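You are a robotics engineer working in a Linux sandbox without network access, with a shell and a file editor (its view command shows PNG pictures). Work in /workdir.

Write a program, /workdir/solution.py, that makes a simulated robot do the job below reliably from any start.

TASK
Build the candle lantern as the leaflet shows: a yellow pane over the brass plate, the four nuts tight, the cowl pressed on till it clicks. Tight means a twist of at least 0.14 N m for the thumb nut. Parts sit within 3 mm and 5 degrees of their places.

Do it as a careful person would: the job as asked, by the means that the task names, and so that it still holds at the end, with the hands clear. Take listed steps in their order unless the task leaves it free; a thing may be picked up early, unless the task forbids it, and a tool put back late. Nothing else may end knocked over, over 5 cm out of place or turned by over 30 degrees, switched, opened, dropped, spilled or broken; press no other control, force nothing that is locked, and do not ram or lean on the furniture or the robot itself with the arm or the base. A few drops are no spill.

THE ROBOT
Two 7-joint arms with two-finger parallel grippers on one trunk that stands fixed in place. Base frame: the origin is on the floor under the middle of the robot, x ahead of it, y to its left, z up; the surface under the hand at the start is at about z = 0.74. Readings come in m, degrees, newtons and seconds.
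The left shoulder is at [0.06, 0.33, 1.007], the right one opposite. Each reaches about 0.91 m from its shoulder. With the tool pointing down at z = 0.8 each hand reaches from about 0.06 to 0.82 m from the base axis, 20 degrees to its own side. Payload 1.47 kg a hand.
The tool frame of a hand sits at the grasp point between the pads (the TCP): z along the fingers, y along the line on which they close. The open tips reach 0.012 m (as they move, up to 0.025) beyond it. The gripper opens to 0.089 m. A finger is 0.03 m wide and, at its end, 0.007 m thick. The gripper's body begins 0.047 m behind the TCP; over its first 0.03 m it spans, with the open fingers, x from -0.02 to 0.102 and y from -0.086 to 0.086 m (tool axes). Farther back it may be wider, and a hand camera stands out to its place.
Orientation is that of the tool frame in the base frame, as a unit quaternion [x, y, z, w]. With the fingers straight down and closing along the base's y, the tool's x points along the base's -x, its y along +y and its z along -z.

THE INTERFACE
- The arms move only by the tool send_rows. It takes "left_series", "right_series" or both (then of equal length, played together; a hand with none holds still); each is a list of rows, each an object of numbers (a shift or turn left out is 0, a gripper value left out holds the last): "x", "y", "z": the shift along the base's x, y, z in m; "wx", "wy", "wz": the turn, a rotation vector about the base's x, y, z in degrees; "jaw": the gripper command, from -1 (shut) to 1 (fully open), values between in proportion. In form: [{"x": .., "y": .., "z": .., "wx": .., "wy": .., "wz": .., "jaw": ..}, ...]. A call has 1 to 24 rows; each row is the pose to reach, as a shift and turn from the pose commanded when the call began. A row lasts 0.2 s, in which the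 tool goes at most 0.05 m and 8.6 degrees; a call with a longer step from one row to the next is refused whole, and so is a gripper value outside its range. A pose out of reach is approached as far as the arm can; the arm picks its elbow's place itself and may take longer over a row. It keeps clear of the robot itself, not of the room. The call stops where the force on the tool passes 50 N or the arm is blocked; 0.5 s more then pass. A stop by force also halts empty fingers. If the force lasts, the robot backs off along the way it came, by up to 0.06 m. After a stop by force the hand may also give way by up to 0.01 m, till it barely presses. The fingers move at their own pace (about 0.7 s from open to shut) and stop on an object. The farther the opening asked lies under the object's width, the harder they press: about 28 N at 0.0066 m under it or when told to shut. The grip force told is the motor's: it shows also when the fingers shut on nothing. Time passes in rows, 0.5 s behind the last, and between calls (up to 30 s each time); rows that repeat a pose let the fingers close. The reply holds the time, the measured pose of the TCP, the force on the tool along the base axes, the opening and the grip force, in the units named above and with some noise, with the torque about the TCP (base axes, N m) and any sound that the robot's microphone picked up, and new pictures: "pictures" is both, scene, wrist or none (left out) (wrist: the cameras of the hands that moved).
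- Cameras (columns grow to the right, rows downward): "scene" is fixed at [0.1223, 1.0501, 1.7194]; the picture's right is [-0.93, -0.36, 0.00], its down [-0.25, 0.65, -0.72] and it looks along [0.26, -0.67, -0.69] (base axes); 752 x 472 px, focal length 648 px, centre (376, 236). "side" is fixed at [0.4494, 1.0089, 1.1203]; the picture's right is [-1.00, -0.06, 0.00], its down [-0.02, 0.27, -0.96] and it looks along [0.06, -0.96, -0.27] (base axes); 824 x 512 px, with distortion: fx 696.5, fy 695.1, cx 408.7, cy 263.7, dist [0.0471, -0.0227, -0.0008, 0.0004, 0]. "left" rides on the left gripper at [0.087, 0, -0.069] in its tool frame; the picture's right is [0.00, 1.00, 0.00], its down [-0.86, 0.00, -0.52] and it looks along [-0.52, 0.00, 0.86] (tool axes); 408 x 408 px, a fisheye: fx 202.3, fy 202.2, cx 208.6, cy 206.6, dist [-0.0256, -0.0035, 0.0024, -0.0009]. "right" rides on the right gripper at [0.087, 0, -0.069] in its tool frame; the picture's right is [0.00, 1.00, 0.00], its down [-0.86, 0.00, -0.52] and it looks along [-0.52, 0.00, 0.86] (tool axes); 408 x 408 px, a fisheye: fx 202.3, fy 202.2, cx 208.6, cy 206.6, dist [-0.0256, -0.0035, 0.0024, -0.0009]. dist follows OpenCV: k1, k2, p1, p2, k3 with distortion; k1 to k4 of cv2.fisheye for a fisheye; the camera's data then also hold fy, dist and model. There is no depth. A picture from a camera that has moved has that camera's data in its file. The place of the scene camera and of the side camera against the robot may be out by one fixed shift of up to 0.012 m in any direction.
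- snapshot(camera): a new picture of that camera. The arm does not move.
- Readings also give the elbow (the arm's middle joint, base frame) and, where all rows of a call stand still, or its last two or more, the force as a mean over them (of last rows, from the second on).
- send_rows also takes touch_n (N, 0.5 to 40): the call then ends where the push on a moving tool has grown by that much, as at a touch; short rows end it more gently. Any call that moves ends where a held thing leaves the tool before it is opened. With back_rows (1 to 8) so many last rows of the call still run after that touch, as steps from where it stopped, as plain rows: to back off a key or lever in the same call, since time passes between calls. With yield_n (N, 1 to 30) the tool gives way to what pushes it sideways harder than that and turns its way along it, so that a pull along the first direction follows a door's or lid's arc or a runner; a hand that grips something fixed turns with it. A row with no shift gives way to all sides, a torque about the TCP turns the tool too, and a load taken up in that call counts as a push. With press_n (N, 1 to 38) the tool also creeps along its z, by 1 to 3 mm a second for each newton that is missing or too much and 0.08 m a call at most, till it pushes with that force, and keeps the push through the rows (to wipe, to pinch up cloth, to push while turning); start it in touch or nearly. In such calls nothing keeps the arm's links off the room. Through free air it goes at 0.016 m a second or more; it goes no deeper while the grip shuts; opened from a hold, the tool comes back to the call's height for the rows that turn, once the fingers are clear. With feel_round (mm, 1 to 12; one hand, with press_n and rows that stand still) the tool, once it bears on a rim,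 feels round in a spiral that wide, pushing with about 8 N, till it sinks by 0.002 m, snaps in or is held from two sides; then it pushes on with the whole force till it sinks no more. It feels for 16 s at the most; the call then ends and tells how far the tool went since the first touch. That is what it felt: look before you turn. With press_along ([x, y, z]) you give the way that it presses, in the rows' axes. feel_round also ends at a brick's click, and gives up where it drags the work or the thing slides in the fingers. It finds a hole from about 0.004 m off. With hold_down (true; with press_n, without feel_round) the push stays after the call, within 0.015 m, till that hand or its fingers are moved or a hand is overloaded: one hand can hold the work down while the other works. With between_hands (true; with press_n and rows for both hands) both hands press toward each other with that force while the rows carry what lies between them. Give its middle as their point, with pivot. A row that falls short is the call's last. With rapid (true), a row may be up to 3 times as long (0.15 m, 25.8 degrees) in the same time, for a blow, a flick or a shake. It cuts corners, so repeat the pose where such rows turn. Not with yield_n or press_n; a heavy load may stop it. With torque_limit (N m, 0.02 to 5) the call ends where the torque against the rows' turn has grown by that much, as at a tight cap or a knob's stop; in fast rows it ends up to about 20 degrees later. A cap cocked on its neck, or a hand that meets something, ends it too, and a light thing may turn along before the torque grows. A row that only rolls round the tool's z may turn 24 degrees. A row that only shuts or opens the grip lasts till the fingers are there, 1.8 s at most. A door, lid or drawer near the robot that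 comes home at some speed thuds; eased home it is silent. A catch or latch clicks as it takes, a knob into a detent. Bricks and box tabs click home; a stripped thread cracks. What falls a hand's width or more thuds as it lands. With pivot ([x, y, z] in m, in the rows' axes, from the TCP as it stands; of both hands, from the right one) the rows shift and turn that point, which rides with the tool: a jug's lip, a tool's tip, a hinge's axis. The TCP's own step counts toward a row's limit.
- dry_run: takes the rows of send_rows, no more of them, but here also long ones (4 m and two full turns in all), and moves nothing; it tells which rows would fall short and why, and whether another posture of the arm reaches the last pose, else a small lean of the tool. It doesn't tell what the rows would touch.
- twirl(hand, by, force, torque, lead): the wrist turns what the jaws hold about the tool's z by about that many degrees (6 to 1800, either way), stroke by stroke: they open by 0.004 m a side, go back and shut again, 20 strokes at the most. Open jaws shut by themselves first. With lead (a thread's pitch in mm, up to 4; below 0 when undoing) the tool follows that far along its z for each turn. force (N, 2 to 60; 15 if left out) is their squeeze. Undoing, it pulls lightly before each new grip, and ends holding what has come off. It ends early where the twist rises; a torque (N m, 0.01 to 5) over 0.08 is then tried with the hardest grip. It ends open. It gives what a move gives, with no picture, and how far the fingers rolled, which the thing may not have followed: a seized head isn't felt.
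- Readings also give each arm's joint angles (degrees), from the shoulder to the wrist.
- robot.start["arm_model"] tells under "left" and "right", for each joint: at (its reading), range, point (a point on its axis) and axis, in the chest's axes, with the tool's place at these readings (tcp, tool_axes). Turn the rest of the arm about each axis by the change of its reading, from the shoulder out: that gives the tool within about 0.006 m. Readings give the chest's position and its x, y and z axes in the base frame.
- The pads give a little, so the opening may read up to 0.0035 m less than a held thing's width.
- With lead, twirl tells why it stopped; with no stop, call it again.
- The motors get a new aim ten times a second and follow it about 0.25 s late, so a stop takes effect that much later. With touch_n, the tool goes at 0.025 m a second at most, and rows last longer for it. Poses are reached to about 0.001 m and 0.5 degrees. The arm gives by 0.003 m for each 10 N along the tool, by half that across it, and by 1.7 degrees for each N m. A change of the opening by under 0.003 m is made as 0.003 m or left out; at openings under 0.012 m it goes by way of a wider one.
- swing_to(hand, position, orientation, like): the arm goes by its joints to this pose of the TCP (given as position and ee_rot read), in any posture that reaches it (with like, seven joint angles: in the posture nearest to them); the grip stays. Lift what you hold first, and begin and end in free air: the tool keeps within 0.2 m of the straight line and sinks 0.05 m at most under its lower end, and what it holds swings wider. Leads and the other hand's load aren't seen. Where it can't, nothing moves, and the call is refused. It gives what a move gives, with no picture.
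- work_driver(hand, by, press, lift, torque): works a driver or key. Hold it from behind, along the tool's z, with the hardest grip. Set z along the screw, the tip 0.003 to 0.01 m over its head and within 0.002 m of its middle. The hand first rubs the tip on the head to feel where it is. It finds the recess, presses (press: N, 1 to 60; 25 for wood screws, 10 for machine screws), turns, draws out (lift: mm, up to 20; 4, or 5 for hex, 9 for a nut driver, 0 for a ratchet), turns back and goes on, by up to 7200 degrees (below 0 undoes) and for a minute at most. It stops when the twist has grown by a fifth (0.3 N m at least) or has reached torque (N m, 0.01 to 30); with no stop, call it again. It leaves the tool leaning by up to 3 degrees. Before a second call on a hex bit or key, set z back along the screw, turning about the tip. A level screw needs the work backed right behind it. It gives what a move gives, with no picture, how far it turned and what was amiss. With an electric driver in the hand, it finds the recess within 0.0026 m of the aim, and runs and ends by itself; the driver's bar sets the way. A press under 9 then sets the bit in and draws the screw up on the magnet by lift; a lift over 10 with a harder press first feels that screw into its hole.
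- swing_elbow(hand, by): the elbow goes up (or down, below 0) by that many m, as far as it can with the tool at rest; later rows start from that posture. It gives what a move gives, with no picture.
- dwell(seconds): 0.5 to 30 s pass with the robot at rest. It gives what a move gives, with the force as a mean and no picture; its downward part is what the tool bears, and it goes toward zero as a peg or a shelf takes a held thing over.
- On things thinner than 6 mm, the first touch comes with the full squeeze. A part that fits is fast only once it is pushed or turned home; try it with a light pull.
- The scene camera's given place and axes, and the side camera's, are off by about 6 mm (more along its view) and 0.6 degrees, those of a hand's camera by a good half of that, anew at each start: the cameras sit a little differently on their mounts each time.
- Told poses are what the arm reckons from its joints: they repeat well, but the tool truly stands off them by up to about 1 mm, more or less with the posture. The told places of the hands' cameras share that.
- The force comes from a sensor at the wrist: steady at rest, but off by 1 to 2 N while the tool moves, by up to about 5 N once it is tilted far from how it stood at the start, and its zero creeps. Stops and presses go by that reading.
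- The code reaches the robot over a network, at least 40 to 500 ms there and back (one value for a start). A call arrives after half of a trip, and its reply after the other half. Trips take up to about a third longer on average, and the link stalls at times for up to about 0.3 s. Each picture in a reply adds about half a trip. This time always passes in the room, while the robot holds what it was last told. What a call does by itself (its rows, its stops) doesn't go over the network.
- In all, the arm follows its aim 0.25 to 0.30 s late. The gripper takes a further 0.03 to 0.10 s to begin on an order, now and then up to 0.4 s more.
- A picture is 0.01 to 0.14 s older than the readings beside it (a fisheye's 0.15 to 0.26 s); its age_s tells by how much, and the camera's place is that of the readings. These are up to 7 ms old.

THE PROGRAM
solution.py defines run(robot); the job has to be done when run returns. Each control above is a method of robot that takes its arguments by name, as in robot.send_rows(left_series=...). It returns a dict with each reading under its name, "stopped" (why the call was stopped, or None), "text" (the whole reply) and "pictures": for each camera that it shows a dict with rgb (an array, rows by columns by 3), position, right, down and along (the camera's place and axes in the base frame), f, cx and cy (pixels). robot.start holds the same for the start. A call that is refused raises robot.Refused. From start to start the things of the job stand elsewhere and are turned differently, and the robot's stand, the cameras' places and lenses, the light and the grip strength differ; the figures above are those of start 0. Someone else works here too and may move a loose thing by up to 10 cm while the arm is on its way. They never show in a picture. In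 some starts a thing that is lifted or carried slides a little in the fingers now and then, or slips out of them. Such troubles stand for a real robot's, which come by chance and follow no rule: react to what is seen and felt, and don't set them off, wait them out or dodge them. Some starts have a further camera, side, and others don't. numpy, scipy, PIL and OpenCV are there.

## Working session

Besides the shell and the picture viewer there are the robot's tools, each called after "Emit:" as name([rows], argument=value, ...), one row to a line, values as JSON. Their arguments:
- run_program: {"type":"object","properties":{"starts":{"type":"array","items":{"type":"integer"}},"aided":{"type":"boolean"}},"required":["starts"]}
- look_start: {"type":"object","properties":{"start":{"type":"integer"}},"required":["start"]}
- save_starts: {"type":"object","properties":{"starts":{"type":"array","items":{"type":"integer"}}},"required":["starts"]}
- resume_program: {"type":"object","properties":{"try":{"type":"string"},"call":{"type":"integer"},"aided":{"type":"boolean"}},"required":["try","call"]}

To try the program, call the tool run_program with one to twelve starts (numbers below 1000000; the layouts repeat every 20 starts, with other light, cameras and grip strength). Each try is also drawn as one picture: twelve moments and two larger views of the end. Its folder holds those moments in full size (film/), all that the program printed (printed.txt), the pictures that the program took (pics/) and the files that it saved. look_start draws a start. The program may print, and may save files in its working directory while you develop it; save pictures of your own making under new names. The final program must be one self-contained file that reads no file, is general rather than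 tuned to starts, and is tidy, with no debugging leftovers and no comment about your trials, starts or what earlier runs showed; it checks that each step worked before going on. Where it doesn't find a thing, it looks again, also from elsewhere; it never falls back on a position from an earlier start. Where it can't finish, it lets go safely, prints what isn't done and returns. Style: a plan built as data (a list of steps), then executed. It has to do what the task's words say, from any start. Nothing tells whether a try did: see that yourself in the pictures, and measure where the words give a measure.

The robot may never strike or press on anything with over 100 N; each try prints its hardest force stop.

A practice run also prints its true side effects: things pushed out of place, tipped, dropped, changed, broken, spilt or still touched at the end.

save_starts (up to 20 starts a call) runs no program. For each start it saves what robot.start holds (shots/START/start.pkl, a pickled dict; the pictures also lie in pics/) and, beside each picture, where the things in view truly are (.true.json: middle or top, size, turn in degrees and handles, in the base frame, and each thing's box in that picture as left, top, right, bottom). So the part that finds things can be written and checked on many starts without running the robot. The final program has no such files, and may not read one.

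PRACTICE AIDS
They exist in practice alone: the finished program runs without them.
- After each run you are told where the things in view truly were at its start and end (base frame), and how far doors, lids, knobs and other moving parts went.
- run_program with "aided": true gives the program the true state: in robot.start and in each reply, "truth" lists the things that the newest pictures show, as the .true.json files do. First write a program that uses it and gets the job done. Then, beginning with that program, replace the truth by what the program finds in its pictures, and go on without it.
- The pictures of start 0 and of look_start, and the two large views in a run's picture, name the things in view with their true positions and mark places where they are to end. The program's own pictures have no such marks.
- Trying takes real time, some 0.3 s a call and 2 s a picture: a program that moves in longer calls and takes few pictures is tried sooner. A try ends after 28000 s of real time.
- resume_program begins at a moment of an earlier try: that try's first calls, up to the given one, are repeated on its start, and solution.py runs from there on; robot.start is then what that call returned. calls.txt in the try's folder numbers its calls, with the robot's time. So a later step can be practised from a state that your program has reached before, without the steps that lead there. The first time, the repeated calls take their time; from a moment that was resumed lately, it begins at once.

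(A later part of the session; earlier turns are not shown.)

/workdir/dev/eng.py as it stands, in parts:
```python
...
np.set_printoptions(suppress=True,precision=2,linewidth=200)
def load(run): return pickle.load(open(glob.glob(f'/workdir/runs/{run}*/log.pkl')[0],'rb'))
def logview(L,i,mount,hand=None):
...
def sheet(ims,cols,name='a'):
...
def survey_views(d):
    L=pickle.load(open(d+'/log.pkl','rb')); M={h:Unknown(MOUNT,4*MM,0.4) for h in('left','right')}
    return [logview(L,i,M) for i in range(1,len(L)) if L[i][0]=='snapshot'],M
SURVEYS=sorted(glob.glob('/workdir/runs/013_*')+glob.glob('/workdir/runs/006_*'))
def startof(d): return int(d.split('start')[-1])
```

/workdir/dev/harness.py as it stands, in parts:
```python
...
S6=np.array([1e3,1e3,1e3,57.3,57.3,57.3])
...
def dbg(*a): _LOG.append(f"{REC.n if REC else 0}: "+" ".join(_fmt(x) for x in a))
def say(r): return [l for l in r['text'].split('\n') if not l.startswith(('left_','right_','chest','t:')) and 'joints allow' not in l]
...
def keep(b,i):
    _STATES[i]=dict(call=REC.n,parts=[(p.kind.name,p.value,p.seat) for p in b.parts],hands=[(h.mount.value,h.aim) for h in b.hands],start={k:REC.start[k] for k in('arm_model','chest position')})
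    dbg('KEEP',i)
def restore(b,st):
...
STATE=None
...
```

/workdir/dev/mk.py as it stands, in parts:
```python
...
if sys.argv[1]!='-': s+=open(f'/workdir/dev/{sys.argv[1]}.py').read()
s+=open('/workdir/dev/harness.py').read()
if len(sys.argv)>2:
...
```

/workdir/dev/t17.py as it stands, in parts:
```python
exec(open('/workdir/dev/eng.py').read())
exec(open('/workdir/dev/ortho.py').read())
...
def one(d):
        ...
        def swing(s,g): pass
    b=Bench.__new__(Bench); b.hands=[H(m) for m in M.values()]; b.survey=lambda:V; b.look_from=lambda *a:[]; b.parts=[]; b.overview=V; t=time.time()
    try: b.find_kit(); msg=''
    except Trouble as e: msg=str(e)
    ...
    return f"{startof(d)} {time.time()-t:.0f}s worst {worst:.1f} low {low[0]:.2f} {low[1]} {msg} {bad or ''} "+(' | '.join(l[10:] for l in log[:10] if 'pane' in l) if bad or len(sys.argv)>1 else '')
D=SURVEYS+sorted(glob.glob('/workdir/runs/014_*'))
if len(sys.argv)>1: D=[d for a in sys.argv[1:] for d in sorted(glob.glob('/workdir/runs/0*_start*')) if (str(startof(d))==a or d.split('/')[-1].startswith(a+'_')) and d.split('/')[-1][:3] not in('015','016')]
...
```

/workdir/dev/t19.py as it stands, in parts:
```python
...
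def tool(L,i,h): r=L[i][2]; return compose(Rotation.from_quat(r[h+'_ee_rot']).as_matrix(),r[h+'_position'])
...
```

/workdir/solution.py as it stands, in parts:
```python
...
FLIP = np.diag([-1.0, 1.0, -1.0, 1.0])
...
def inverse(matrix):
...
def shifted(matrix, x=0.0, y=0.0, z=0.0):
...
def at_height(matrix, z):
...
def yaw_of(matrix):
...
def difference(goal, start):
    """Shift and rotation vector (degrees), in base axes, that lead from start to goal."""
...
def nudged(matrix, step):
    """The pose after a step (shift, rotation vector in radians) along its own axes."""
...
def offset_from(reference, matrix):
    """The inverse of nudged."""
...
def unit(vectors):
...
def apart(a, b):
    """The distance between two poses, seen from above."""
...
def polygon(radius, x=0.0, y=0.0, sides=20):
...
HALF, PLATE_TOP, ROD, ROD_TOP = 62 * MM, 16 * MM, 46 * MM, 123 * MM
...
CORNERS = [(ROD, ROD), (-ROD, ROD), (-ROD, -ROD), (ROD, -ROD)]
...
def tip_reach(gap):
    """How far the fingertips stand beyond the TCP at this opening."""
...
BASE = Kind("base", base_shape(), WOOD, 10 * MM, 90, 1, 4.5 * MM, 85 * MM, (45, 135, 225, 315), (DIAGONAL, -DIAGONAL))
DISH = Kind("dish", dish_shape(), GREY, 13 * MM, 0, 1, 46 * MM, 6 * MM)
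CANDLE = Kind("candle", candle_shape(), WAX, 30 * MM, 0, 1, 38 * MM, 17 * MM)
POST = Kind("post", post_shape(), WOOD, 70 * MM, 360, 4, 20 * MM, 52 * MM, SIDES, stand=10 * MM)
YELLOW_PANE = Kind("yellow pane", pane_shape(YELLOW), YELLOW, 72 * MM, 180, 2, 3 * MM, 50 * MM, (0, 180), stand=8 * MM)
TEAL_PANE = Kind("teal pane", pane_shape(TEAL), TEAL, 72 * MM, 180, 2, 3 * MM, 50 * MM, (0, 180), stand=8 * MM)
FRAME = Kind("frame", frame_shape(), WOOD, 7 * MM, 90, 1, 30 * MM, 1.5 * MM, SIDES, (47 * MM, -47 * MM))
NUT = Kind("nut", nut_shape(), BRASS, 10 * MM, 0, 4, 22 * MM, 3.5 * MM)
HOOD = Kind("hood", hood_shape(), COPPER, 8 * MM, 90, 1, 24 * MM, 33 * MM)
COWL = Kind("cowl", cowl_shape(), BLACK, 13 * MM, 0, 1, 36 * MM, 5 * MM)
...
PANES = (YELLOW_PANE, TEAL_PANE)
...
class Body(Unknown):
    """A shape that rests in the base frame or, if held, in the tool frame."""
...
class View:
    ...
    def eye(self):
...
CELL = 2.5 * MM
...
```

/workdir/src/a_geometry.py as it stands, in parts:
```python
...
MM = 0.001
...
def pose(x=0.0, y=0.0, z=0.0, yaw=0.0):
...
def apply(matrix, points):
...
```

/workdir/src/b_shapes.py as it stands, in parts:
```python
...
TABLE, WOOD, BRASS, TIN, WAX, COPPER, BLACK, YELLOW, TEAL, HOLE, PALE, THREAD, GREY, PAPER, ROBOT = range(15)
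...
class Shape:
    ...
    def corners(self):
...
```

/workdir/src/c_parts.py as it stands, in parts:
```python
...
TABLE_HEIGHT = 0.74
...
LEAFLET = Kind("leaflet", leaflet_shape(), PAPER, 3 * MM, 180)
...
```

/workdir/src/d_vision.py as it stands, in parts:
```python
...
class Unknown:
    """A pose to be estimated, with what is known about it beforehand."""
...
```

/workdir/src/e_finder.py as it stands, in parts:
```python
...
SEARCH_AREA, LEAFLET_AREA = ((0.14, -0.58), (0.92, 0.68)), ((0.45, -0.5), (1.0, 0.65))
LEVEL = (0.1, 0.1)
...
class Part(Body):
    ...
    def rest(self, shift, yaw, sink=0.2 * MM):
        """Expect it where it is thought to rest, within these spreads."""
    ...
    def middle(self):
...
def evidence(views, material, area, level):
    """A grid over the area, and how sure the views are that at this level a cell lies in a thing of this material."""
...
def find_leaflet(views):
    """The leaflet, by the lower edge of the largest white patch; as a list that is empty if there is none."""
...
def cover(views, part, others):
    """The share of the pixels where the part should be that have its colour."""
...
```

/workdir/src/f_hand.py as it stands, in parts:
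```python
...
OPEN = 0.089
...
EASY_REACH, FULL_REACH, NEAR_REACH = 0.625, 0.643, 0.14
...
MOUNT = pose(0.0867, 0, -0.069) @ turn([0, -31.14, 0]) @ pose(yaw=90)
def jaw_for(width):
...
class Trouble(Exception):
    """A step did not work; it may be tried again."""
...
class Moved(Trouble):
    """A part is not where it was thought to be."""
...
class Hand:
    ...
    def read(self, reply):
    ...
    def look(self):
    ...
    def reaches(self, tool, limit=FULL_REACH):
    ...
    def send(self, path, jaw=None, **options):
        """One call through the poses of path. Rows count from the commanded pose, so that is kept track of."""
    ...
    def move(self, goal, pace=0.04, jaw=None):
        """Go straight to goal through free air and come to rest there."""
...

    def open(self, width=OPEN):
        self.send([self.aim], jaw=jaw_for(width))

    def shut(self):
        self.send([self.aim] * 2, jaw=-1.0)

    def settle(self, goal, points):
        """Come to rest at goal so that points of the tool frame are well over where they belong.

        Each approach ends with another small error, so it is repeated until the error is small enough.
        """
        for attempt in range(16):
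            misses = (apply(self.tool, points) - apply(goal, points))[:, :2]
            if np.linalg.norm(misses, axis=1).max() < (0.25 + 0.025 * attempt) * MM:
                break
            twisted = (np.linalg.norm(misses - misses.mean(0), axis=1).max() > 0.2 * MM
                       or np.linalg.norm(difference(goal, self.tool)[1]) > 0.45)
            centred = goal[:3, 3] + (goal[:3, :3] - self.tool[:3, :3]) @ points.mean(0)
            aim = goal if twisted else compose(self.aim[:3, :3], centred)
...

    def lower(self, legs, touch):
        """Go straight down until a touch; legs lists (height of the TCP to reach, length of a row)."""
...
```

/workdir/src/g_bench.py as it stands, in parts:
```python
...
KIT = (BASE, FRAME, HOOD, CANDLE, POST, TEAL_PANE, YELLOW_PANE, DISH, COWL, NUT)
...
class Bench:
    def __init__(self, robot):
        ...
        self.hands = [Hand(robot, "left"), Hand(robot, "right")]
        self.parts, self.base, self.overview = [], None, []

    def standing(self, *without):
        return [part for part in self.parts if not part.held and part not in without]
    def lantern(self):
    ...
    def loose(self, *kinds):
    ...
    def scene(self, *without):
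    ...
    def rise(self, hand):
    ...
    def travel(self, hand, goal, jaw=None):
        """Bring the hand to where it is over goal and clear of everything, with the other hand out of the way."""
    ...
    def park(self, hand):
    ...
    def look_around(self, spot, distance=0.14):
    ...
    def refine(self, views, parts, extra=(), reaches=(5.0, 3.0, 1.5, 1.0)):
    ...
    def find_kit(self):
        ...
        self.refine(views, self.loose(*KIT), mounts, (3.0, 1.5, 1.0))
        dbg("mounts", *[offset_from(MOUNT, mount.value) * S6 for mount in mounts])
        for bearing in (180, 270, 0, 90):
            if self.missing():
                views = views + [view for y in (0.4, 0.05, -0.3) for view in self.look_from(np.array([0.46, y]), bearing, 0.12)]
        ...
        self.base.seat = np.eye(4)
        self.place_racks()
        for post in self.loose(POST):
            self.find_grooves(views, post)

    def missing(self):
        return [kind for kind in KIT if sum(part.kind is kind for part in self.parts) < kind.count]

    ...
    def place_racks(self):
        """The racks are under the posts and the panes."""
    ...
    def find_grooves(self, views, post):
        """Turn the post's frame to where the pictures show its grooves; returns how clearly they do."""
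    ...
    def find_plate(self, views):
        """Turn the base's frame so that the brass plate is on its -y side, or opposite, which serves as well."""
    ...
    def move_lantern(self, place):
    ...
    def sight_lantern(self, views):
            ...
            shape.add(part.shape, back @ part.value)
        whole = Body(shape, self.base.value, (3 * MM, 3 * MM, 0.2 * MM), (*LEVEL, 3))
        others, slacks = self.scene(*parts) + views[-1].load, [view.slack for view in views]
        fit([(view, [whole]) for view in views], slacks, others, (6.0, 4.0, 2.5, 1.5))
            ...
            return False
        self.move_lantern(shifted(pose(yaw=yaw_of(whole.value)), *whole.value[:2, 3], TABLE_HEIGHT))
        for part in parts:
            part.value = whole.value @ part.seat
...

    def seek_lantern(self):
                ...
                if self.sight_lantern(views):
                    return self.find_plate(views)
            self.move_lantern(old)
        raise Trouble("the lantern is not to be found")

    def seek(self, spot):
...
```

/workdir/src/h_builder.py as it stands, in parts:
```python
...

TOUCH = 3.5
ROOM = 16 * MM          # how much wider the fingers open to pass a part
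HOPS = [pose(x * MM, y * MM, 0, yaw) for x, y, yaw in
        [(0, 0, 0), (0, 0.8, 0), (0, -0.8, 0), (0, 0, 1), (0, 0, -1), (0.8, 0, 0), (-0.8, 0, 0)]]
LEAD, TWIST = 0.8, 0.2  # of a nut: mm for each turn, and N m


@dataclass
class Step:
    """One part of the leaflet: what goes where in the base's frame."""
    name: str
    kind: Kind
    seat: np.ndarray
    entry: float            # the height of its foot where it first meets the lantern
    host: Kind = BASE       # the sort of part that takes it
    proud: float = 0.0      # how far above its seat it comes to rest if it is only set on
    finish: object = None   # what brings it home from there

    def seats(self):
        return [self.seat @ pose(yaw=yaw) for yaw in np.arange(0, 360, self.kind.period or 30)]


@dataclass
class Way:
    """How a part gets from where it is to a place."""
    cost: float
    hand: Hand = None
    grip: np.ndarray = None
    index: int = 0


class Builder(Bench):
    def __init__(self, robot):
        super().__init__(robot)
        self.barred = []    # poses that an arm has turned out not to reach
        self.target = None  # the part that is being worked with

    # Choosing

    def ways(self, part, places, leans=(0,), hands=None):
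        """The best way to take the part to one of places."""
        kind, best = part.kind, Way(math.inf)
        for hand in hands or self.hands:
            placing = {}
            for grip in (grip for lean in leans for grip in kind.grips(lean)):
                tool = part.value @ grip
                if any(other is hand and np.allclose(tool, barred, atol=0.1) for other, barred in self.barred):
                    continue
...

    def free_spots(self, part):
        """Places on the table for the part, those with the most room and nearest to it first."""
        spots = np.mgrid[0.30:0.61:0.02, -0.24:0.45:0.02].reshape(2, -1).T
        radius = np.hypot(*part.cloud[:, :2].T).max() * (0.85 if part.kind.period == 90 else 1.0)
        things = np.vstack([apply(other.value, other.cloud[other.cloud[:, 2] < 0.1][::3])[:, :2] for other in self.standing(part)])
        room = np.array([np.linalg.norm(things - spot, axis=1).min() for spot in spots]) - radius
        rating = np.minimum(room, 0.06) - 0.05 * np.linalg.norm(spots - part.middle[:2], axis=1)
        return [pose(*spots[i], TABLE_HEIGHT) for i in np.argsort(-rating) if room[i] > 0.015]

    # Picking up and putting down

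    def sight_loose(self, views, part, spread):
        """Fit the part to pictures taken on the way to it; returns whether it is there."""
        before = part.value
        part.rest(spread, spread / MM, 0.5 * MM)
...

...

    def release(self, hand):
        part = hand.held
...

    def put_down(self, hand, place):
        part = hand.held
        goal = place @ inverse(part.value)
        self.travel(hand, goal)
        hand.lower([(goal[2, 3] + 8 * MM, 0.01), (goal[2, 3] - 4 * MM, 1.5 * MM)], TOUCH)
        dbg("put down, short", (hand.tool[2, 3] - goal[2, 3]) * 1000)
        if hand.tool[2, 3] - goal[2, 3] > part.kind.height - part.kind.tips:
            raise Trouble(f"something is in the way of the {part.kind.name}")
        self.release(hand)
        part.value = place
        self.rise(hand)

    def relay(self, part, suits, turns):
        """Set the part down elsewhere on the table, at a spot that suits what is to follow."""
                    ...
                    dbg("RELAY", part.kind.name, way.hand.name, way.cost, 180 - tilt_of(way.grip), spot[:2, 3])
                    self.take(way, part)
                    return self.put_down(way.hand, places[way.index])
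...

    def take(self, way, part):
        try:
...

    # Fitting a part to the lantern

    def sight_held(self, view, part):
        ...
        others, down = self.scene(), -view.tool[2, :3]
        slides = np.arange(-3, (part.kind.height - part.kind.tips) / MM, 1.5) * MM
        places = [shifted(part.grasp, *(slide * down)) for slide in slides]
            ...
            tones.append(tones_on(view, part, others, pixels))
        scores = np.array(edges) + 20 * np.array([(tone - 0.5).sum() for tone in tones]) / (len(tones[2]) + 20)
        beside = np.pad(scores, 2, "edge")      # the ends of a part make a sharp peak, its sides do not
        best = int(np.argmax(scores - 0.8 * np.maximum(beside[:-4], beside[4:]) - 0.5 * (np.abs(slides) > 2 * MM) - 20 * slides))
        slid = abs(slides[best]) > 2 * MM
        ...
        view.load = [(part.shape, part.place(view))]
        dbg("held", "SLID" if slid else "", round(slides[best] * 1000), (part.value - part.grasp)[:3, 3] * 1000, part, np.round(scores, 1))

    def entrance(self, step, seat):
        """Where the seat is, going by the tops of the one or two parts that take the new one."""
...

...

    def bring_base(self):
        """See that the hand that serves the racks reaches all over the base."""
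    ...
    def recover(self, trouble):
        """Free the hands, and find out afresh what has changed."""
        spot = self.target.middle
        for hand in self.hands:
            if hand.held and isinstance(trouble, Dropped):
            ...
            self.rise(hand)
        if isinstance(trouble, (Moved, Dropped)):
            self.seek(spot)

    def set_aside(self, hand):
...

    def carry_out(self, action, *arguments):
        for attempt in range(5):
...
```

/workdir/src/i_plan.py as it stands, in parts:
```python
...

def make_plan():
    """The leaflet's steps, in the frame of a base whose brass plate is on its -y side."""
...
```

View /workdir/dev/a.png

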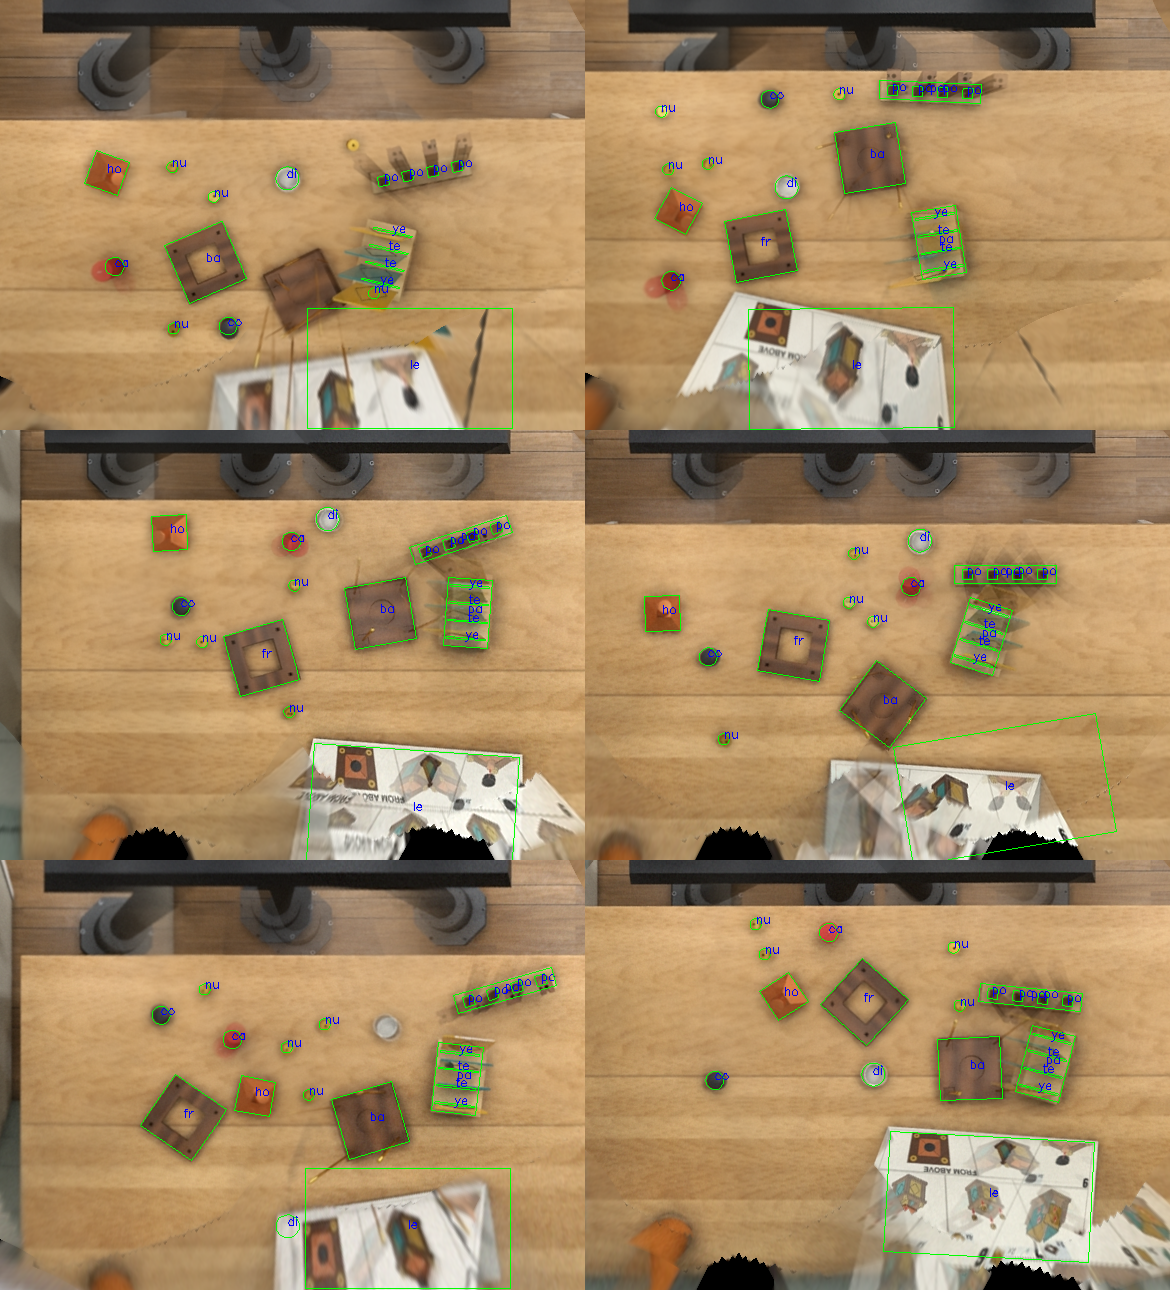

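```bash
cd /workdir && cat > dev/t24.py <<'E'
exec(open('/workdir/dev/eng.py').read())
ims=[]
for d in SURVEYS+sorted(glob.glob('/workdir/runs/014_*')):
    L=pickle.load(open(d+'/log.pkl','rb')); M={h:Unknown(MOUNT,4*MM,0.4) for h in('left','right')}
    V=[logview(L,i,M) for i in range(1,min(len(L),40)) if L[i][0]=='snapshot'][:8]
    cells,layer=evidence(V,PAPER,LEAFLET_AREA,0.743); im=cv2.cvtColor((layer*255).astype(np.uint8),cv2.COLOR_GRAY2BGR)
    for p in find_leaflet(V):
        q=((apply(p.value,p.shape.corners())[:4,:2]-LEAFLET_AREA[0])/CELL)[:,::-1].astype(np.int32); cv2.polylines(im,[q],True,(0,255,0),1)
    cv2.putText(im,str(startof(d)),(5,20),0,0.7,(0,0,255),2); ims.append(cv2.resize(im,None,fx=0.65,fy=0.65,interpolation=cv2.INTER_AREA))
sheet(ims,4)
E
python dev/t24.py
```

```text
(no output)
```

View /workdir/dev/a.png

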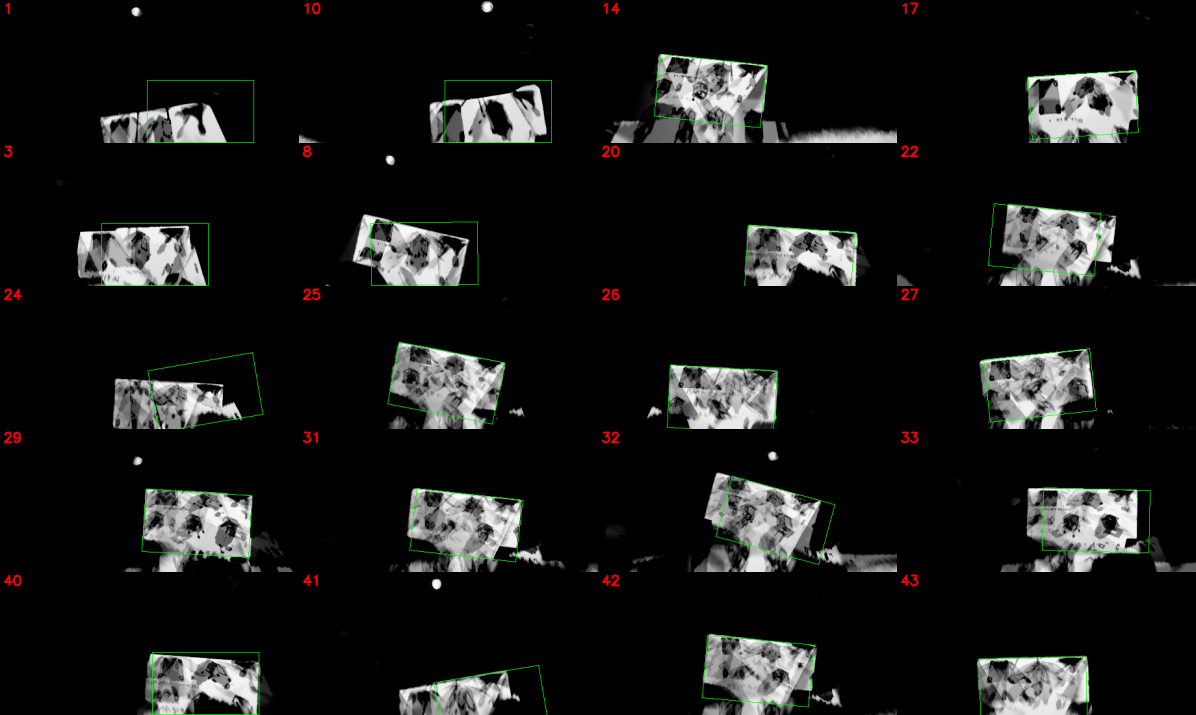

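```bash
cd /workdir && cat > dev/ed.py <<'E'
def sub(p,*pairs):
    p='/workdir/src/'+p; s=open(p).read()
    for a,b in zip(pairs[::2],pairs[1::2]):
        assert a in s,(p,a[:70])
        s=s.replace(a,b)
    open(p,'w').write(s)
def between(p,a,b,new):
    p='/workdir/src/'+p; s=open(p).read(); i=s.index(a); j=s.index(b,i+1) if b else len(s)
    open(p,'w').write(s[:i]+new+s[j:])
E
python - <<'E'
exec(open('/workdir/dev/ed.py').read())
between('e_finder.py','def find_leaflet','def stencil','''def find_leaflet(views):
    """The leaflet, by the near edge of the largest white patch; as a list that is empty if there is none."""
    cells, layer = evidence(views, PAPER, LEAFLET_AREA, TABLE_HEIGHT + LEAFLET.level)
    white = layer > 0.25
    labels = ndimage.label(ndimage.binary_dilation(white, iterations=3))[0] * white
    patch = cells[labels == 1 + np.bincount(labels.ravel(), minlength=2)[1:].argmax()]
    if len(patch) * CELL ** 2 < 0.005:
        return []
    edges = []
    for yaw in range(-40, 41):
        local = patch @ pose(yaw=yaw)[:2, :2]
        near = local[local[:, 0] < local[:, 0].min() + 4 * CELL]
        edges.append((len(near), pose(yaw=yaw) @ pose(near[:, 0].min(), near[:, 1].min() + np.ptp(near[:, 1]) / 2, TABLE_HEIGHT)))
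    return [Part(LEAFLET, max(edges, key=lambda edge: edge[0])[1])]


''')
E
python dev/t24.py
```

```text
(no output)
```

View /workdir/dev/a.png

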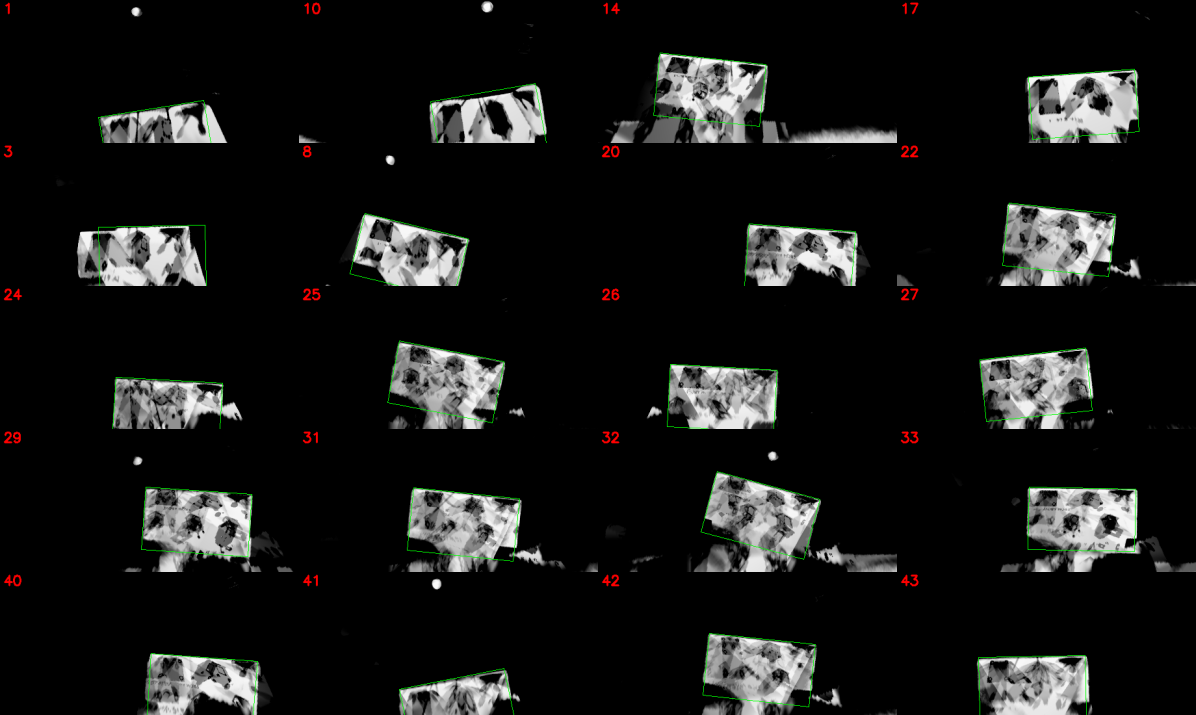

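```bash
cd /workdir && python - <<'E'
exec(open('/workdir/dev/ed.py').read())
sub('e_finder.py',"""        local = patch @ pose(yaw=yaw)[:2, :2]
        near = local[local[:, 0] < local[:, 0].min() + 4 * CELL]
        edges.append((len(near), pose(yaw=yaw) @ pose(near[:, 0].min(), near[:, 1].min() + np.ptp(near[:, 1]) / 2, TABLE_HEIGHT)))
""","""        back, along = (patch @ pose(yaw=yaw)[:2, :2]).T
        along = along[back < back.min() + 0.03]
        edges.append((np.sum(back < back.min() + 0.01), pose(yaw=yaw) @ pose(back.min(), (along.min() + along.max()) / 2, TABLE_HEIGHT)))
""")
# hand
between('f_hand.py','    def open(self','    def settle','''    def open(self, width=OPEN):
        self.send([self.aim], jaw=jaw_for(width))

    def shut(self):
        self.send([self.aim] * 2, jaw=-1.0)

    def twist(self, angle, pace, **options):
        """Roll about the tool's axis, clockwise as seen from behind."""
        count = max(1, math.ceil(abs(angle) / pace))
        self.send([self.aim @ pose(yaw=angle * row / count) for row in range(1, count + 1)], **options)

    def feel(self, radius):
        """Press lightly and feel round for a hole; returns how far the hand sank from the first touch."""
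        self.send([self.aim] * 2, press_n=5, feel_round=radius / MM)
        dbg("felt", say(self.reply))
        return -self.reply.get(f"the {self.name} tool went since the first touch", [0, 0, 0])[2]

''')
# bench
sub('g_bench.py',"""        self.parts, self.base, self.overview = [], None, []
""","""        self.parts, self.base, self.overview = [], None, []
        self.table = None       # an outline inside which there is surely table
""",
"""        self.place_racks()
        for post in self.loose(POST):
            self.find_grooves(views, post)
""","""        self.place_racks()
        corners = np.vstack([apply(part.value, part.shape.corners()) for part in self.parts if part.kind is not LEAFLET])
        self.table = cv2.convexHull(corners[:, :2].astype(np.float32))
        for post in self.loose(POST):
            self.find_grooves(views, post)
""",
"""        dbg("mounts", *[offset_from(MOUNT, mount.value) * S6 for mount in mounts])
""","""        dbg("mounts", *[offset_from(MOUNT, mount.value) * S6 for mount in mounts])
        self.parts = find_leaflet(views) + self.loose(*KIT)
""",
"""        whole = Body(shape, self.base.value, (3 * MM, 3 * MM, 0.2 * MM), (*LEVEL, 3))
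""","""        level = pose(*self.base.value[:2, 3], TABLE_HEIGHT, yaw_of(self.base.value))
        whole = Body(shape, level, (3 * MM, 3 * MM, 0.2 * MM), (*LEVEL, 3))
""",
"""        self.move_lantern(shifted(pose(yaw=yaw_of(whole.value)), *whole.value[:2, 3], TABLE_HEIGHT))
""","",
"""                    return self.find_plate(views)
""","""                    return
""")
between('h_builder.py','TOUCH = 3.5','@dataclass\nclass Way','''TOUCH = 3.5
ROOM = 16 * MM          # how much wider the fingers open to pass a part
ROUND_HOPS = [(0, 0, 0)] + [(x, y, 0) for x, y in polygon(1.1, sides=6)]
PANE_HOPS = [(0, 0, 0), (0, 0.7, 0), (0, -0.7, 0), (0, 0.5, 0.9), (0, 0.5, -0.9),
             (0, -0.5, 0.9), (0, -0.5, -0.9), (0, 1.4, 0), (0, -1.4, 0)]
STROKE = 150.0          # how far the wrist rolls to either side of its middle
TWIST = 0.16            # N m: a little more than a tight nut needs
HOLD = 7.0              # N: the push that keeps the lantern from turning with a nut


@dataclass
class Seat:
    """Where a part belongs, in the base's frame."""
    kind: Kind
    place: np.ndarray
    entry: float            # the height of its foot where it first meets the lantern
    host: Kind = BASE       # the sort of part that takes it
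    proud: float = 0.0      # how far above its place it comes to rest if it is only set on
    push: float = 0.0       # the force that clicks it home from there

    def places(self):
        return [self.place @ pose(yaw=yaw) for yaw in np.arange(0, 360, self.kind.period or 30)]


''')
between('h_builder.py','    def free_spots','    # Picking up','''    def free_spots(self, part):
        """Places on the table for the part, those with the most room and nearest to it first."""
        radius = np.hypot(*part.cloud[:, :2].T).max() * (0.85 if part.kind.period == 90 else 1.0)
        spots = [spot for spot in np.mgrid[0.28:0.69:0.015, -0.3:0.46:0.015].reshape(2, -1).T
                 if cv2.pointPolygonTest(self.table, tuple(spot), True) > radius]
        things = np.vstack([apply(other.value, other.cloud[other.cloud[:, 2] < 0.1][::3])[:, :2] for other in self.standing(part)])
        room = np.array([np.linalg.norm(things - spot, axis=1).min() for spot in spots]) - radius
        rating = np.minimum(room, 0.06) - 0.05 * np.linalg.norm(spots - part.middle[:2], axis=1)
        return [pose(*spots[i], TABLE_HEIGHT) for i in np.argsort(-rating) if room[i] > 0.012]

    def occupant(self, seat):
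        return next((part for part in self.lantern() if part.kind is seat.kind and apart(part.seat, seat.place) < 5 * MM), None)

''')
between('h_builder.py','    def sight_loose','    def release','''    def sight(self, views, part, spread):
        """Fit the part to pictures taken on the way to it."""
        before = part.value
        if part.seat is not None:
            there = self.sight_lantern(views)
        else:
            part.rest(spread, spread / MM, 0.5 * MM)
            self.refine(views, [part], reaches=(7.0, 4.0, 2.5, 1.5, 1.0))
            share = cover(views[-1:], part, self.scene(part))
            dbg("sight", part, round(share, 2), (part.value - before)[:3, 3] * 1000)
            there = part.support > 0.4 and share > 0.1 and part.support + share > 0.9
        if not there:
            part.value = before
            raise Moved(f"the {part.kind.name} is not where it was")

    def reach_for(self, hand, part, grip):
        """Bring the open fingers round the part, looking twice on the way."""
        kind = part.kind
        self.travel(hand, part.value @ grip @ pose(0, 0.04), jaw=jaw_for(kind.width + ROOM))
        views = [hand.look()]
        self.sight(views, part, 4 * MM)
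        goal = part.value @ grip
        self.travel(hand, goal)
        hand.lower([(goal[2, 3] + kind.height - kind.tips + 0.02, 0.01)], TOUCH)
        views.append(hand.look())
        if kind in PANES:
            self.sight(views[1:], part, 0.2 * MM)
        else:
            self.sight(views, part, 2 * MM)
        if kind is POST:
            before = part.value
            self.find_grooves(self.overview + views, part)
            if not np.allclose(part.value, before):
                raise Trouble("the post's grooves face another way")
        goal = part.value @ grip
        hand.move(at_height(goal, hand.aim[2, 3] - 8 * MM), 0.01)
        hand.lower([(goal[2, 3], 0.01)], TOUCH)
        if hand.tool[2, 3] > goal[2, 3] + 2 * MM:
            raise Moved(f"the fingers met something on the way down to the {kind.name}")

    def grasp(self, hand, part):
        hand.shut()
        dbg("shut", hand.gap, hand.force)
        if abs(hand.gap + 0.5 * MM - part.kind.width) > min(3 * MM, 0.5 * part.kind.width):
            hand.open(part.kind.width + ROOM)
            raise Moved(f"the {part.kind.name} is not between the fingers")

    def pick(self, way, part):
        hand = way.hand
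        try:
            self.reach_for(hand, part, way.grip)
        except OutOfReach:
            self.barred.append((hand, part.value @ way.grip))
            raise
        self.grasp(hand, part)
        off = offset_from(hand.tool, part.value @ way.grip) * [1, 0, 1, 0, 1, 0]    # the pads centre it and square it up
        part.grasp = part.value = nudged(np.eye(4), off) @ inverse(way.grip)
        part.held, hand.held = True, part
        dbg("LIFT", part.kind.name, hand.reply["t"], hand.tool[:3, 3])
        hand.move(shifted(hand.aim, z=0.02), 0.007)
        self.rise(hand)

''')
between('h_builder.py','    def put_down','    def relay','''    def put_down(self, hand, place):
        part = hand.held
        goal = place @ inverse(part.value)
        self.travel(hand, goal)
        hand.lower([(goal[2, 3] + 8 * MM, 0.01), (goal[2, 3] - 5 * MM, 1.5 * MM)], TOUCH)
        dbg("put down, short", (hand.tool[2, 3] - goal[2, 3]) * 1000)
        if not hand.stopped or hand.tool[2, 3] - goal[2, 3] > part.kind.height - part.kind.tips:
            raise Trouble(f"the {part.kind.name} does not come down on the table")
        self.release(hand)
        part.value = place
        self.rise(hand)

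''')
between('h_builder.py','    def take(self','    # Fitting a part','')
sub('h_builder.py','self.take(way, part)','self.pick(way, part)',
"slides = np.arange(-3, (part","slides = np.arange(-12, (part",
"(len(tones[2]) + 20)","(len(tones[np.abs(slides).argmin()]) + 20)",
"- 20 * slides))","- 20 * np.abs(slides)))",
", part, np.round(scores, 1))",", part)")
between('h_builder.py','    def entrance','    def bring_base','''    def entrance(self, seat, place):
        """Where the place is, going by the tops of the one or two parts that take the new one."""
        hosts = sorted((part for part in self.lantern() if part.kind is seat.host), key=lambda part: apart(part.seat, place))[:2]
        back = inverse(self.base.value)
        tops = [apply(back @ host.value, (0, 0, host.kind.height)) for host in hosts]
        feet = [host.seat[:3, 3] for host in hosts]
        if len(hosts) == 1:
            twist = yaw_of(back @ hosts[0].value @ inverse(hosts[0].seat))
        else:
            twist = math.degrees(np.cross(unit(feet[1] - feet[0]), unit(tops[1] - tops[0]))[2])
        return self.base.value @ pose(*np.mean(tops, 0)[:2], 0, twist) @ pose(*-np.mean(feet, 0)[:2]) @ place

    def aim(self, hand, seat, place):
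        """Bring the held part close over its place; returns the tool's pose with it seated."""
        part, views = hand.held, []
        hover = seat.entry + 6 * MM - place[2, 3]
        for _ in range(5):
            views = views[-1:] + [hand.look()]
            self.sight_held(views[-1], part)
            if not self.sight_lantern(views):
                self.seek_lantern()
                self.travel(hand, self.base.value @ place @ inverse(part.value))
                views = []
                continue
            goal = self.entrance(seat, place) @ inverse(views[-1].slack.value @ part.value)
            shift, rotation = difference(goal, hand.tool)
            dbg("error", shift * 1000, rotation)
            if -shift[2] < hover + 0.02 and np.linalg.norm(shift[:2]) < 3 * MM:
                return goal
            hand.move(at_height(goal, max(hand.aim[2, 3], goal[2, 3] + hover)))
            hand.lower([(goal[2, 3] + hover, 0.01)], TOUCH)
        raise Trouble(f"the {part.kind.name} cannot be lined up")

    def insert(self, hand, seat, place):
        """Lower the held part into its place. Where it meets an edge, it is set down beside that, or feels its way."""
        part = hand.held
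        self.travel(hand, self.base.value @ place @ inverse(part.value))
        corners = part.shape.corners()
        hops = PANE_HOPS if part.kind in PANES else ROUND_HOPS[:1] if part.kind is POST else ROUND_HOPS
        for attempt in range(4):
            goal = self.aim(hand, seat, place)
            foot = apply(part.value, corners[corners[:, 2] < corners[:, 2].min() + 0.1 * MM])
            seated, slid = goal[2, 3], max(0.0, (part.value - part.grasp)[2, 3])
            entry = seated + seat.entry - place[2, 3]
            legs = [(entry + 1.5 * MM, 2 * MM), (entry - 4.5 * MM, 0.7 * MM), (seated + 5 * MM, 0.01), (seated - slid - 4 * MM, 1.5 * MM)]

            def short():
                return hand.tool[2, 3] - seated - seat.proud

            for x, y, yaw in hops:
                hand.settle(at_height(goal @ pose(x * MM, y * MM, 0, yaw), entry + 5 * MM), foot)
                hand.lower(legs, 3.0)
                dbg("lowered, short", short() * 1000, hand.force, hand.torque, bool(hand.stopped))
                if short() > 6 * MM and (part.kind is POST or attempt > 1 and not seat.proud):
                    hand.feel(3 * MM)
                    hand.lower(legs[2:], 3.0)
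                    dbg("lowered, felt", short() * 1000)
                if part.kind is POST and short() < 6 * MM:
                    if self.find_pocket(hand, short):
                        return
                elif short() < (2.5 if seat.proud else 1.6) * MM:
                    return
                hand.move(at_height(hand.aim, max(entry, hand.tool[2, 3]) + 5 * MM), 0.007)
        raise Trouble(f"the {part.kind.name} does not go in")

    def find_pocket(self, hand, short):
        """Work a post that is down its rod into the square pocket; short tells how far it still has to go."""
        for twist in (2.0, -4.0, 2.0, 0.0):
            if abs(short()) < 0.7 * MM or hand.feel(1.5 * MM) > 2 * MM or short() < 1.2 * MM:
                dbg("lowered, pocket", short() * 1000)
                return True
            hand.move(shifted(hand.aim, z=2 * MM) @ pose(yaw=twist))
        return False

    def press(self, hand, part, force):
        """Push down on the part, listening for its click."""
        hand.heard = ""
        hand.lower([(hand.tool[2, 3] - 16 * MM, MM)], force)
        part.fast = "snap" in hand.heard
        dbg("pressed", part.fast, hand.tool[:3, 3] * 1000, hand.force, say(hand.reply))
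        hand.move(shifted(hand.aim, z=max(0.0, hand.force[2]) * 0.3 * MM), 0.005)

    def confirm(self, hand, part):
        """Look whether the part sits in its place."""
        self.rise(hand)
        aside = hand.aim @ pose(0, 0.04)
        self.travel(hand, aside if hand.reaches(aside, EASY_REACH) else hand.aim @ pose(0, -0.04))
        views = [hand.look()]
        for _ in range(2):
            if not self.sight_lantern(views):
                self.seek_lantern()
            share, off = cover(views, part, self.scene(part)), offset_from(self.base.value @ part.seat, part.value)
            dbg("confirm", part, round(share, 2), off * S6)
            if part.support + share > 0.8 and np.linalg.norm(off[:3]) < 2.5 * MM:
                return
            views = self.look_around(part.middle)
        part.seat = None
        raise Moved(f"the {part.kind.name} is not in its place")

    def choose(self, seat):
        """A part for the seat and a way to it; the part is first set down nearer if no hand reaches both."""
        for _ in range(3):
            parts, places = self.loose(seat.kind), [self.base.value @ place for place in seat.places()]
            if not parts:
                raise Moved(f"no {seat.kind.name} is to be found")
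            way, self.target = min(((self.ways(part, places), part) for part in parts), key=lambda pair: pair[0].cost)
            if way.hand:
                return way, self.target
            self.target = min(parts, key=lambda part: apart(part.value, self.base.value))
            self.relay(self.target, lambda place: self.ways(Part(seat.kind, place), places).cost < 6, range(0, 360, 45))
        raise Trouble(f"no hand can bring the {seat.kind.name} to its place")

    def install(self, seat):
        if self.occupant(seat):
            return
        way, part = self.choose(seat)
        place = seat.places()[way.index]
        dbg("STEP", seat.kind.name, "-", "-", way.hand.name, way.cost)
        self.pick(way, part)
        self.insert(way.hand, seat, place)
        if seat.push:
            self.press(way.hand, part, seat.push)
        self.release(way.hand)
        part.seat = shifted(place, z=0.0 if part.fast else seat.proud)
        part.value = self.base.value @ part.seat
        self.confirm(way.hand, part)

    def go_to(self, part):
        """The way to grip a part on the lantern."""
        self.target, way = part, self.ways(part, [part.value])
        if not way.hand:
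            raise Trouble(f"no hand reaches the {part.kind.name}")
        return way

    def tighten(self, seat):
        """Turn the nut down, stroke by stroke, until the twist says that it is tight."""
        nut = self.occupant(seat)
        way = self.go_to(nut)
        hand = way.hand
        self.reach_for(hand, nut, way.grip)
        centre, before, turned = hand.aim, self.base.value, 0.0

        def regrip(roll):
            hand.open(NUT.width + 10 * MM)
            hand.twist(hand.side * hand.joints[6] - roll, 23)
            hand.move(pose(*centre[:3, 3], yaw_of(hand.tool)) @ FLIP)
            self.grasp(hand, nut)

        def rep(tag):
            dbg("nut", tag, round(turned), hand.reply["t"], (hand.tool - centre)[:3, 3] * 1000, hand.force, hand.torque, hand.gap, (hand.stopped or "")[:80])

        for _ in range(14):
            regrip(STROKE)
            roll = hand.joints[6]
            hand.twist(2 * STROKE, 23, press_n=HOLD, torque_limit=0.1)
            turned += abs(hand.joints[6] - roll)
            rep("fast")
            if hand.stopped:
                break
        regrip(60)
        rep("regrip")
        hand.twist(30, 2, press_n=HOLD, torque_limit=TWIST)
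        rep("limit")
        nut.fast = bool(hand.stopped)
        for _ in range(6):
            hand.send([hand.aim @ pose(yaw=y) for y in (1, 2, 3, 3, 3, 3)], press_n=HOLD)
            rep("slow")
        hand.open(NUT.width + 10 * MM)
        rep("open")
        nut.seat = at_height(nut.seat, seat.place[2, 3])
        self.confirm(hand, nut)
        dbg("NOTE nut", nut.fast, round(turned), offset_from(before, self.base.value)[[0, 1, 5]] * S6[[0, 1, 5]])

    def click(self, seat):
        """If the cowl has not clicked in the fingers, push it home with the fingertips on its dome."""
        cowl = self.occupant(seat)
        if cowl.fast:
            return
        way = self.go_to(cowl)
        hand = way.hand
        self.travel(hand, cowl.value @ way.grip, jaw=-1.0)
        self.sight([hand.look()], cowl, 2 * MM)
        goal = at_height(cowl.value @ way.grip, cowl.top + tip_reach(0.0))
        self.travel(hand, goal)
        hand.lower([(goal[2, 3] + 8 * MM, 0.01), (goal[2, 3] - 0.012, MM)], TOUCH)
        self.press(hand, cowl, 35)
        if not cowl.fast:
            raise Trouble("the cowl does not click")
        cowl.seat = seat.place
        self.confirm(hand, cowl)

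''')
between('h_builder.py','    def carry_out','','''    def carry_out(self, step):
        """Do the step, and after a trouble put things in order and try again."""
        trouble = None
        for _ in range(6):
            try:
                if trouble:
                    self.recover(trouble)
                return step.action(self, *step.arguments)
            except Trouble as new:
                dbg("TROUBLE", type(new).__name__, new)
                print("trouble:", new)
                trouble = new
        raise trouble
''')
sub('h_builder.py',"""        spot = self.target.middle
        for hand""","""        spot = self.target.middle if self.target else None
        for hand""","""        if isinstance(trouble, (Moved, Dropped)):
            self.seek(spot)""","""        if isinstance(trouble, (Moved, Dropped)):
            self.seek(spot)
            dbg("NOTE seek", *self.loose(self.target.kind), [kind.name for kind in self.missing()])""")
between('i_plan.py','def make_plan','','''@dataclass
class Step:
    name: str
    action: object
    arguments: tuple = ()


def make_plan():
    """The leaflet's steps, in the frame of a base whose brass plate is on its -y side."""
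    def fit_in(name, *seat):
        return Step(name, Builder.install, (Seat(*seat),))

    plan = [Step("find the parts", Builder.find_kit),
            Step("have the base within reach and find its brass plate", Builder.bring_base),
            fit_in("the dish into the recess", DISH, pose(z=RECESS), PLATE_TOP),
            fit_in("the candle into the dish", CANDLE, pose(z=RECESS + 3 * MM), RECESS + 16 * MM, DISH)]
    for i, (x, y) in enumerate(CORNERS):
        plan.append(fit_in(f"post {i + 1} over its rod", POST, pose(x, y, POCKET, 180 + 90 * i), ROD_TOP))
    for i, (kind, yaw) in enumerate([(YELLOW_PANE, 0), (YELLOW_PANE, 180), (TEAL_PANE, 90), (TEAL_PANE, 270)]):
        plan.append(fit_in(f"{kind.name} {i % 2 + 1} into its grooves", kind, pose(yaw=yaw) @ pose(0, -ROD, PLATE_TOP), POST_TOP, POST))
    plan.append(fit_in("the frame over the rods", FRAME, pose(z=POST_TOP), ROD_TOP))
    for i, (x, y) in enumerate(CORNERS[::2] + CORNERS[1::2]):
        plan.append(fit_in(f"nut {i + 1} onto its rod", NUT, pose(x, y, FRAME_TOP), ROD_TOP, BASE, 5 * MM))
        plan.append(Step(f"nut {i + 1} tight", Builder.tighten, plan[-1].arguments))
    plan.append(fit_in("the hood into the frame", HOOD, pose(z=HOOD_FOOT), FRAME_TOP, FRAME))
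    plan.append(fit_in("the cowl onto the chimney", COWL, pose(z=COWL_FOOT), HOOD_FOOT + 50 * MM, HOOD, 8 * MM, 6.0))
    plan.append(Step("the cowl clicked home", Builder.click, plan[-1].arguments))
    return plan


def run(robot):
    builder, plan, done = Builder(robot), make_plan(), 0
    try:
        if STATE:
            restore(builder, STATE); done = STATE["step"]
        for step in plan[done:]:
            keep(builder, done)
            builder.carry_out(step)
            done += 1
    except (Trouble, robot.Refused) as trouble:
        print(f"Stopped, as {trouble}. Not done: " + "; ".join(step.name for step in plan[done:done + 1]))
    for hand in builder.hands:
        builder.park(hand)
''')
s=open('/workdir/dev/harness.py').read()
s=s.replace("parts=[(p.kind.name,p.value,p.seat) for p in b.parts],","parts=[(p.kind.name,p.value,p.seat) for p in b.parts],table=b.table,")
s=s.replace("    b.parts=[]\n","    b.parts=[]; b.table=st['table']\n")
open('/workdir/dev/harness.py','w').write(s)
E
export OMP_NUM_THREADS=1 OPENBLAS_NUM_THREADS=1; python dev/mk.py - && python -m pyflakes solution.py 2>/dev/null | head; python dev/t17.py | cut -c1-150
```

```text
1 10s worst 1.4 low 0.29 teal pane   
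10 10s worst 3.0 low 0.30 teal pane  ['dish 5'] teal pane 0.67 0.30 0.13x 0.19x 0.02x 0.01x 0.02x 0.01x 0.01x | yellow pane 0.57 0.36 0.21x 0.14x 0.09
14 10s worst 1.4 low 0.39 teal pane   
17 9s worst 2.3 low 0.35 yellow pane   
3 11s worst 1.6 low 0.41 teal pane   
8 12s worst 2.6 low 0.33 teal pane   
20 12s worst 1.3 low 0.37 teal pane   
22 12s worst 2.0 low 0.33 teal pane   
24 12s worst 0.9 low 0.31 teal pane   
25 12s worst 1.2 low 0.36 teal pane   
26 12s worst 1.8 low 0.35 teal pane   
27 11s worst 0.9 low 0.38 teal pane   
29 12s worst 1.8 low 0.35 teal pane   
31 11s worst 1.0 low 0.47 teal pane   
32 11s worst 2.3 low 0.41 yellow pane   
33 12s worst 1.3 low 0.29 teal pane   
40 12s worst 1.1 low 0.40 teal pane   
41 12s worst 2.9 low 0.29 teal pane   
42 12s worst 1.7 low 0.39 teal pane   
43 12s worst 1.6 low 0.36 teal pane   
```

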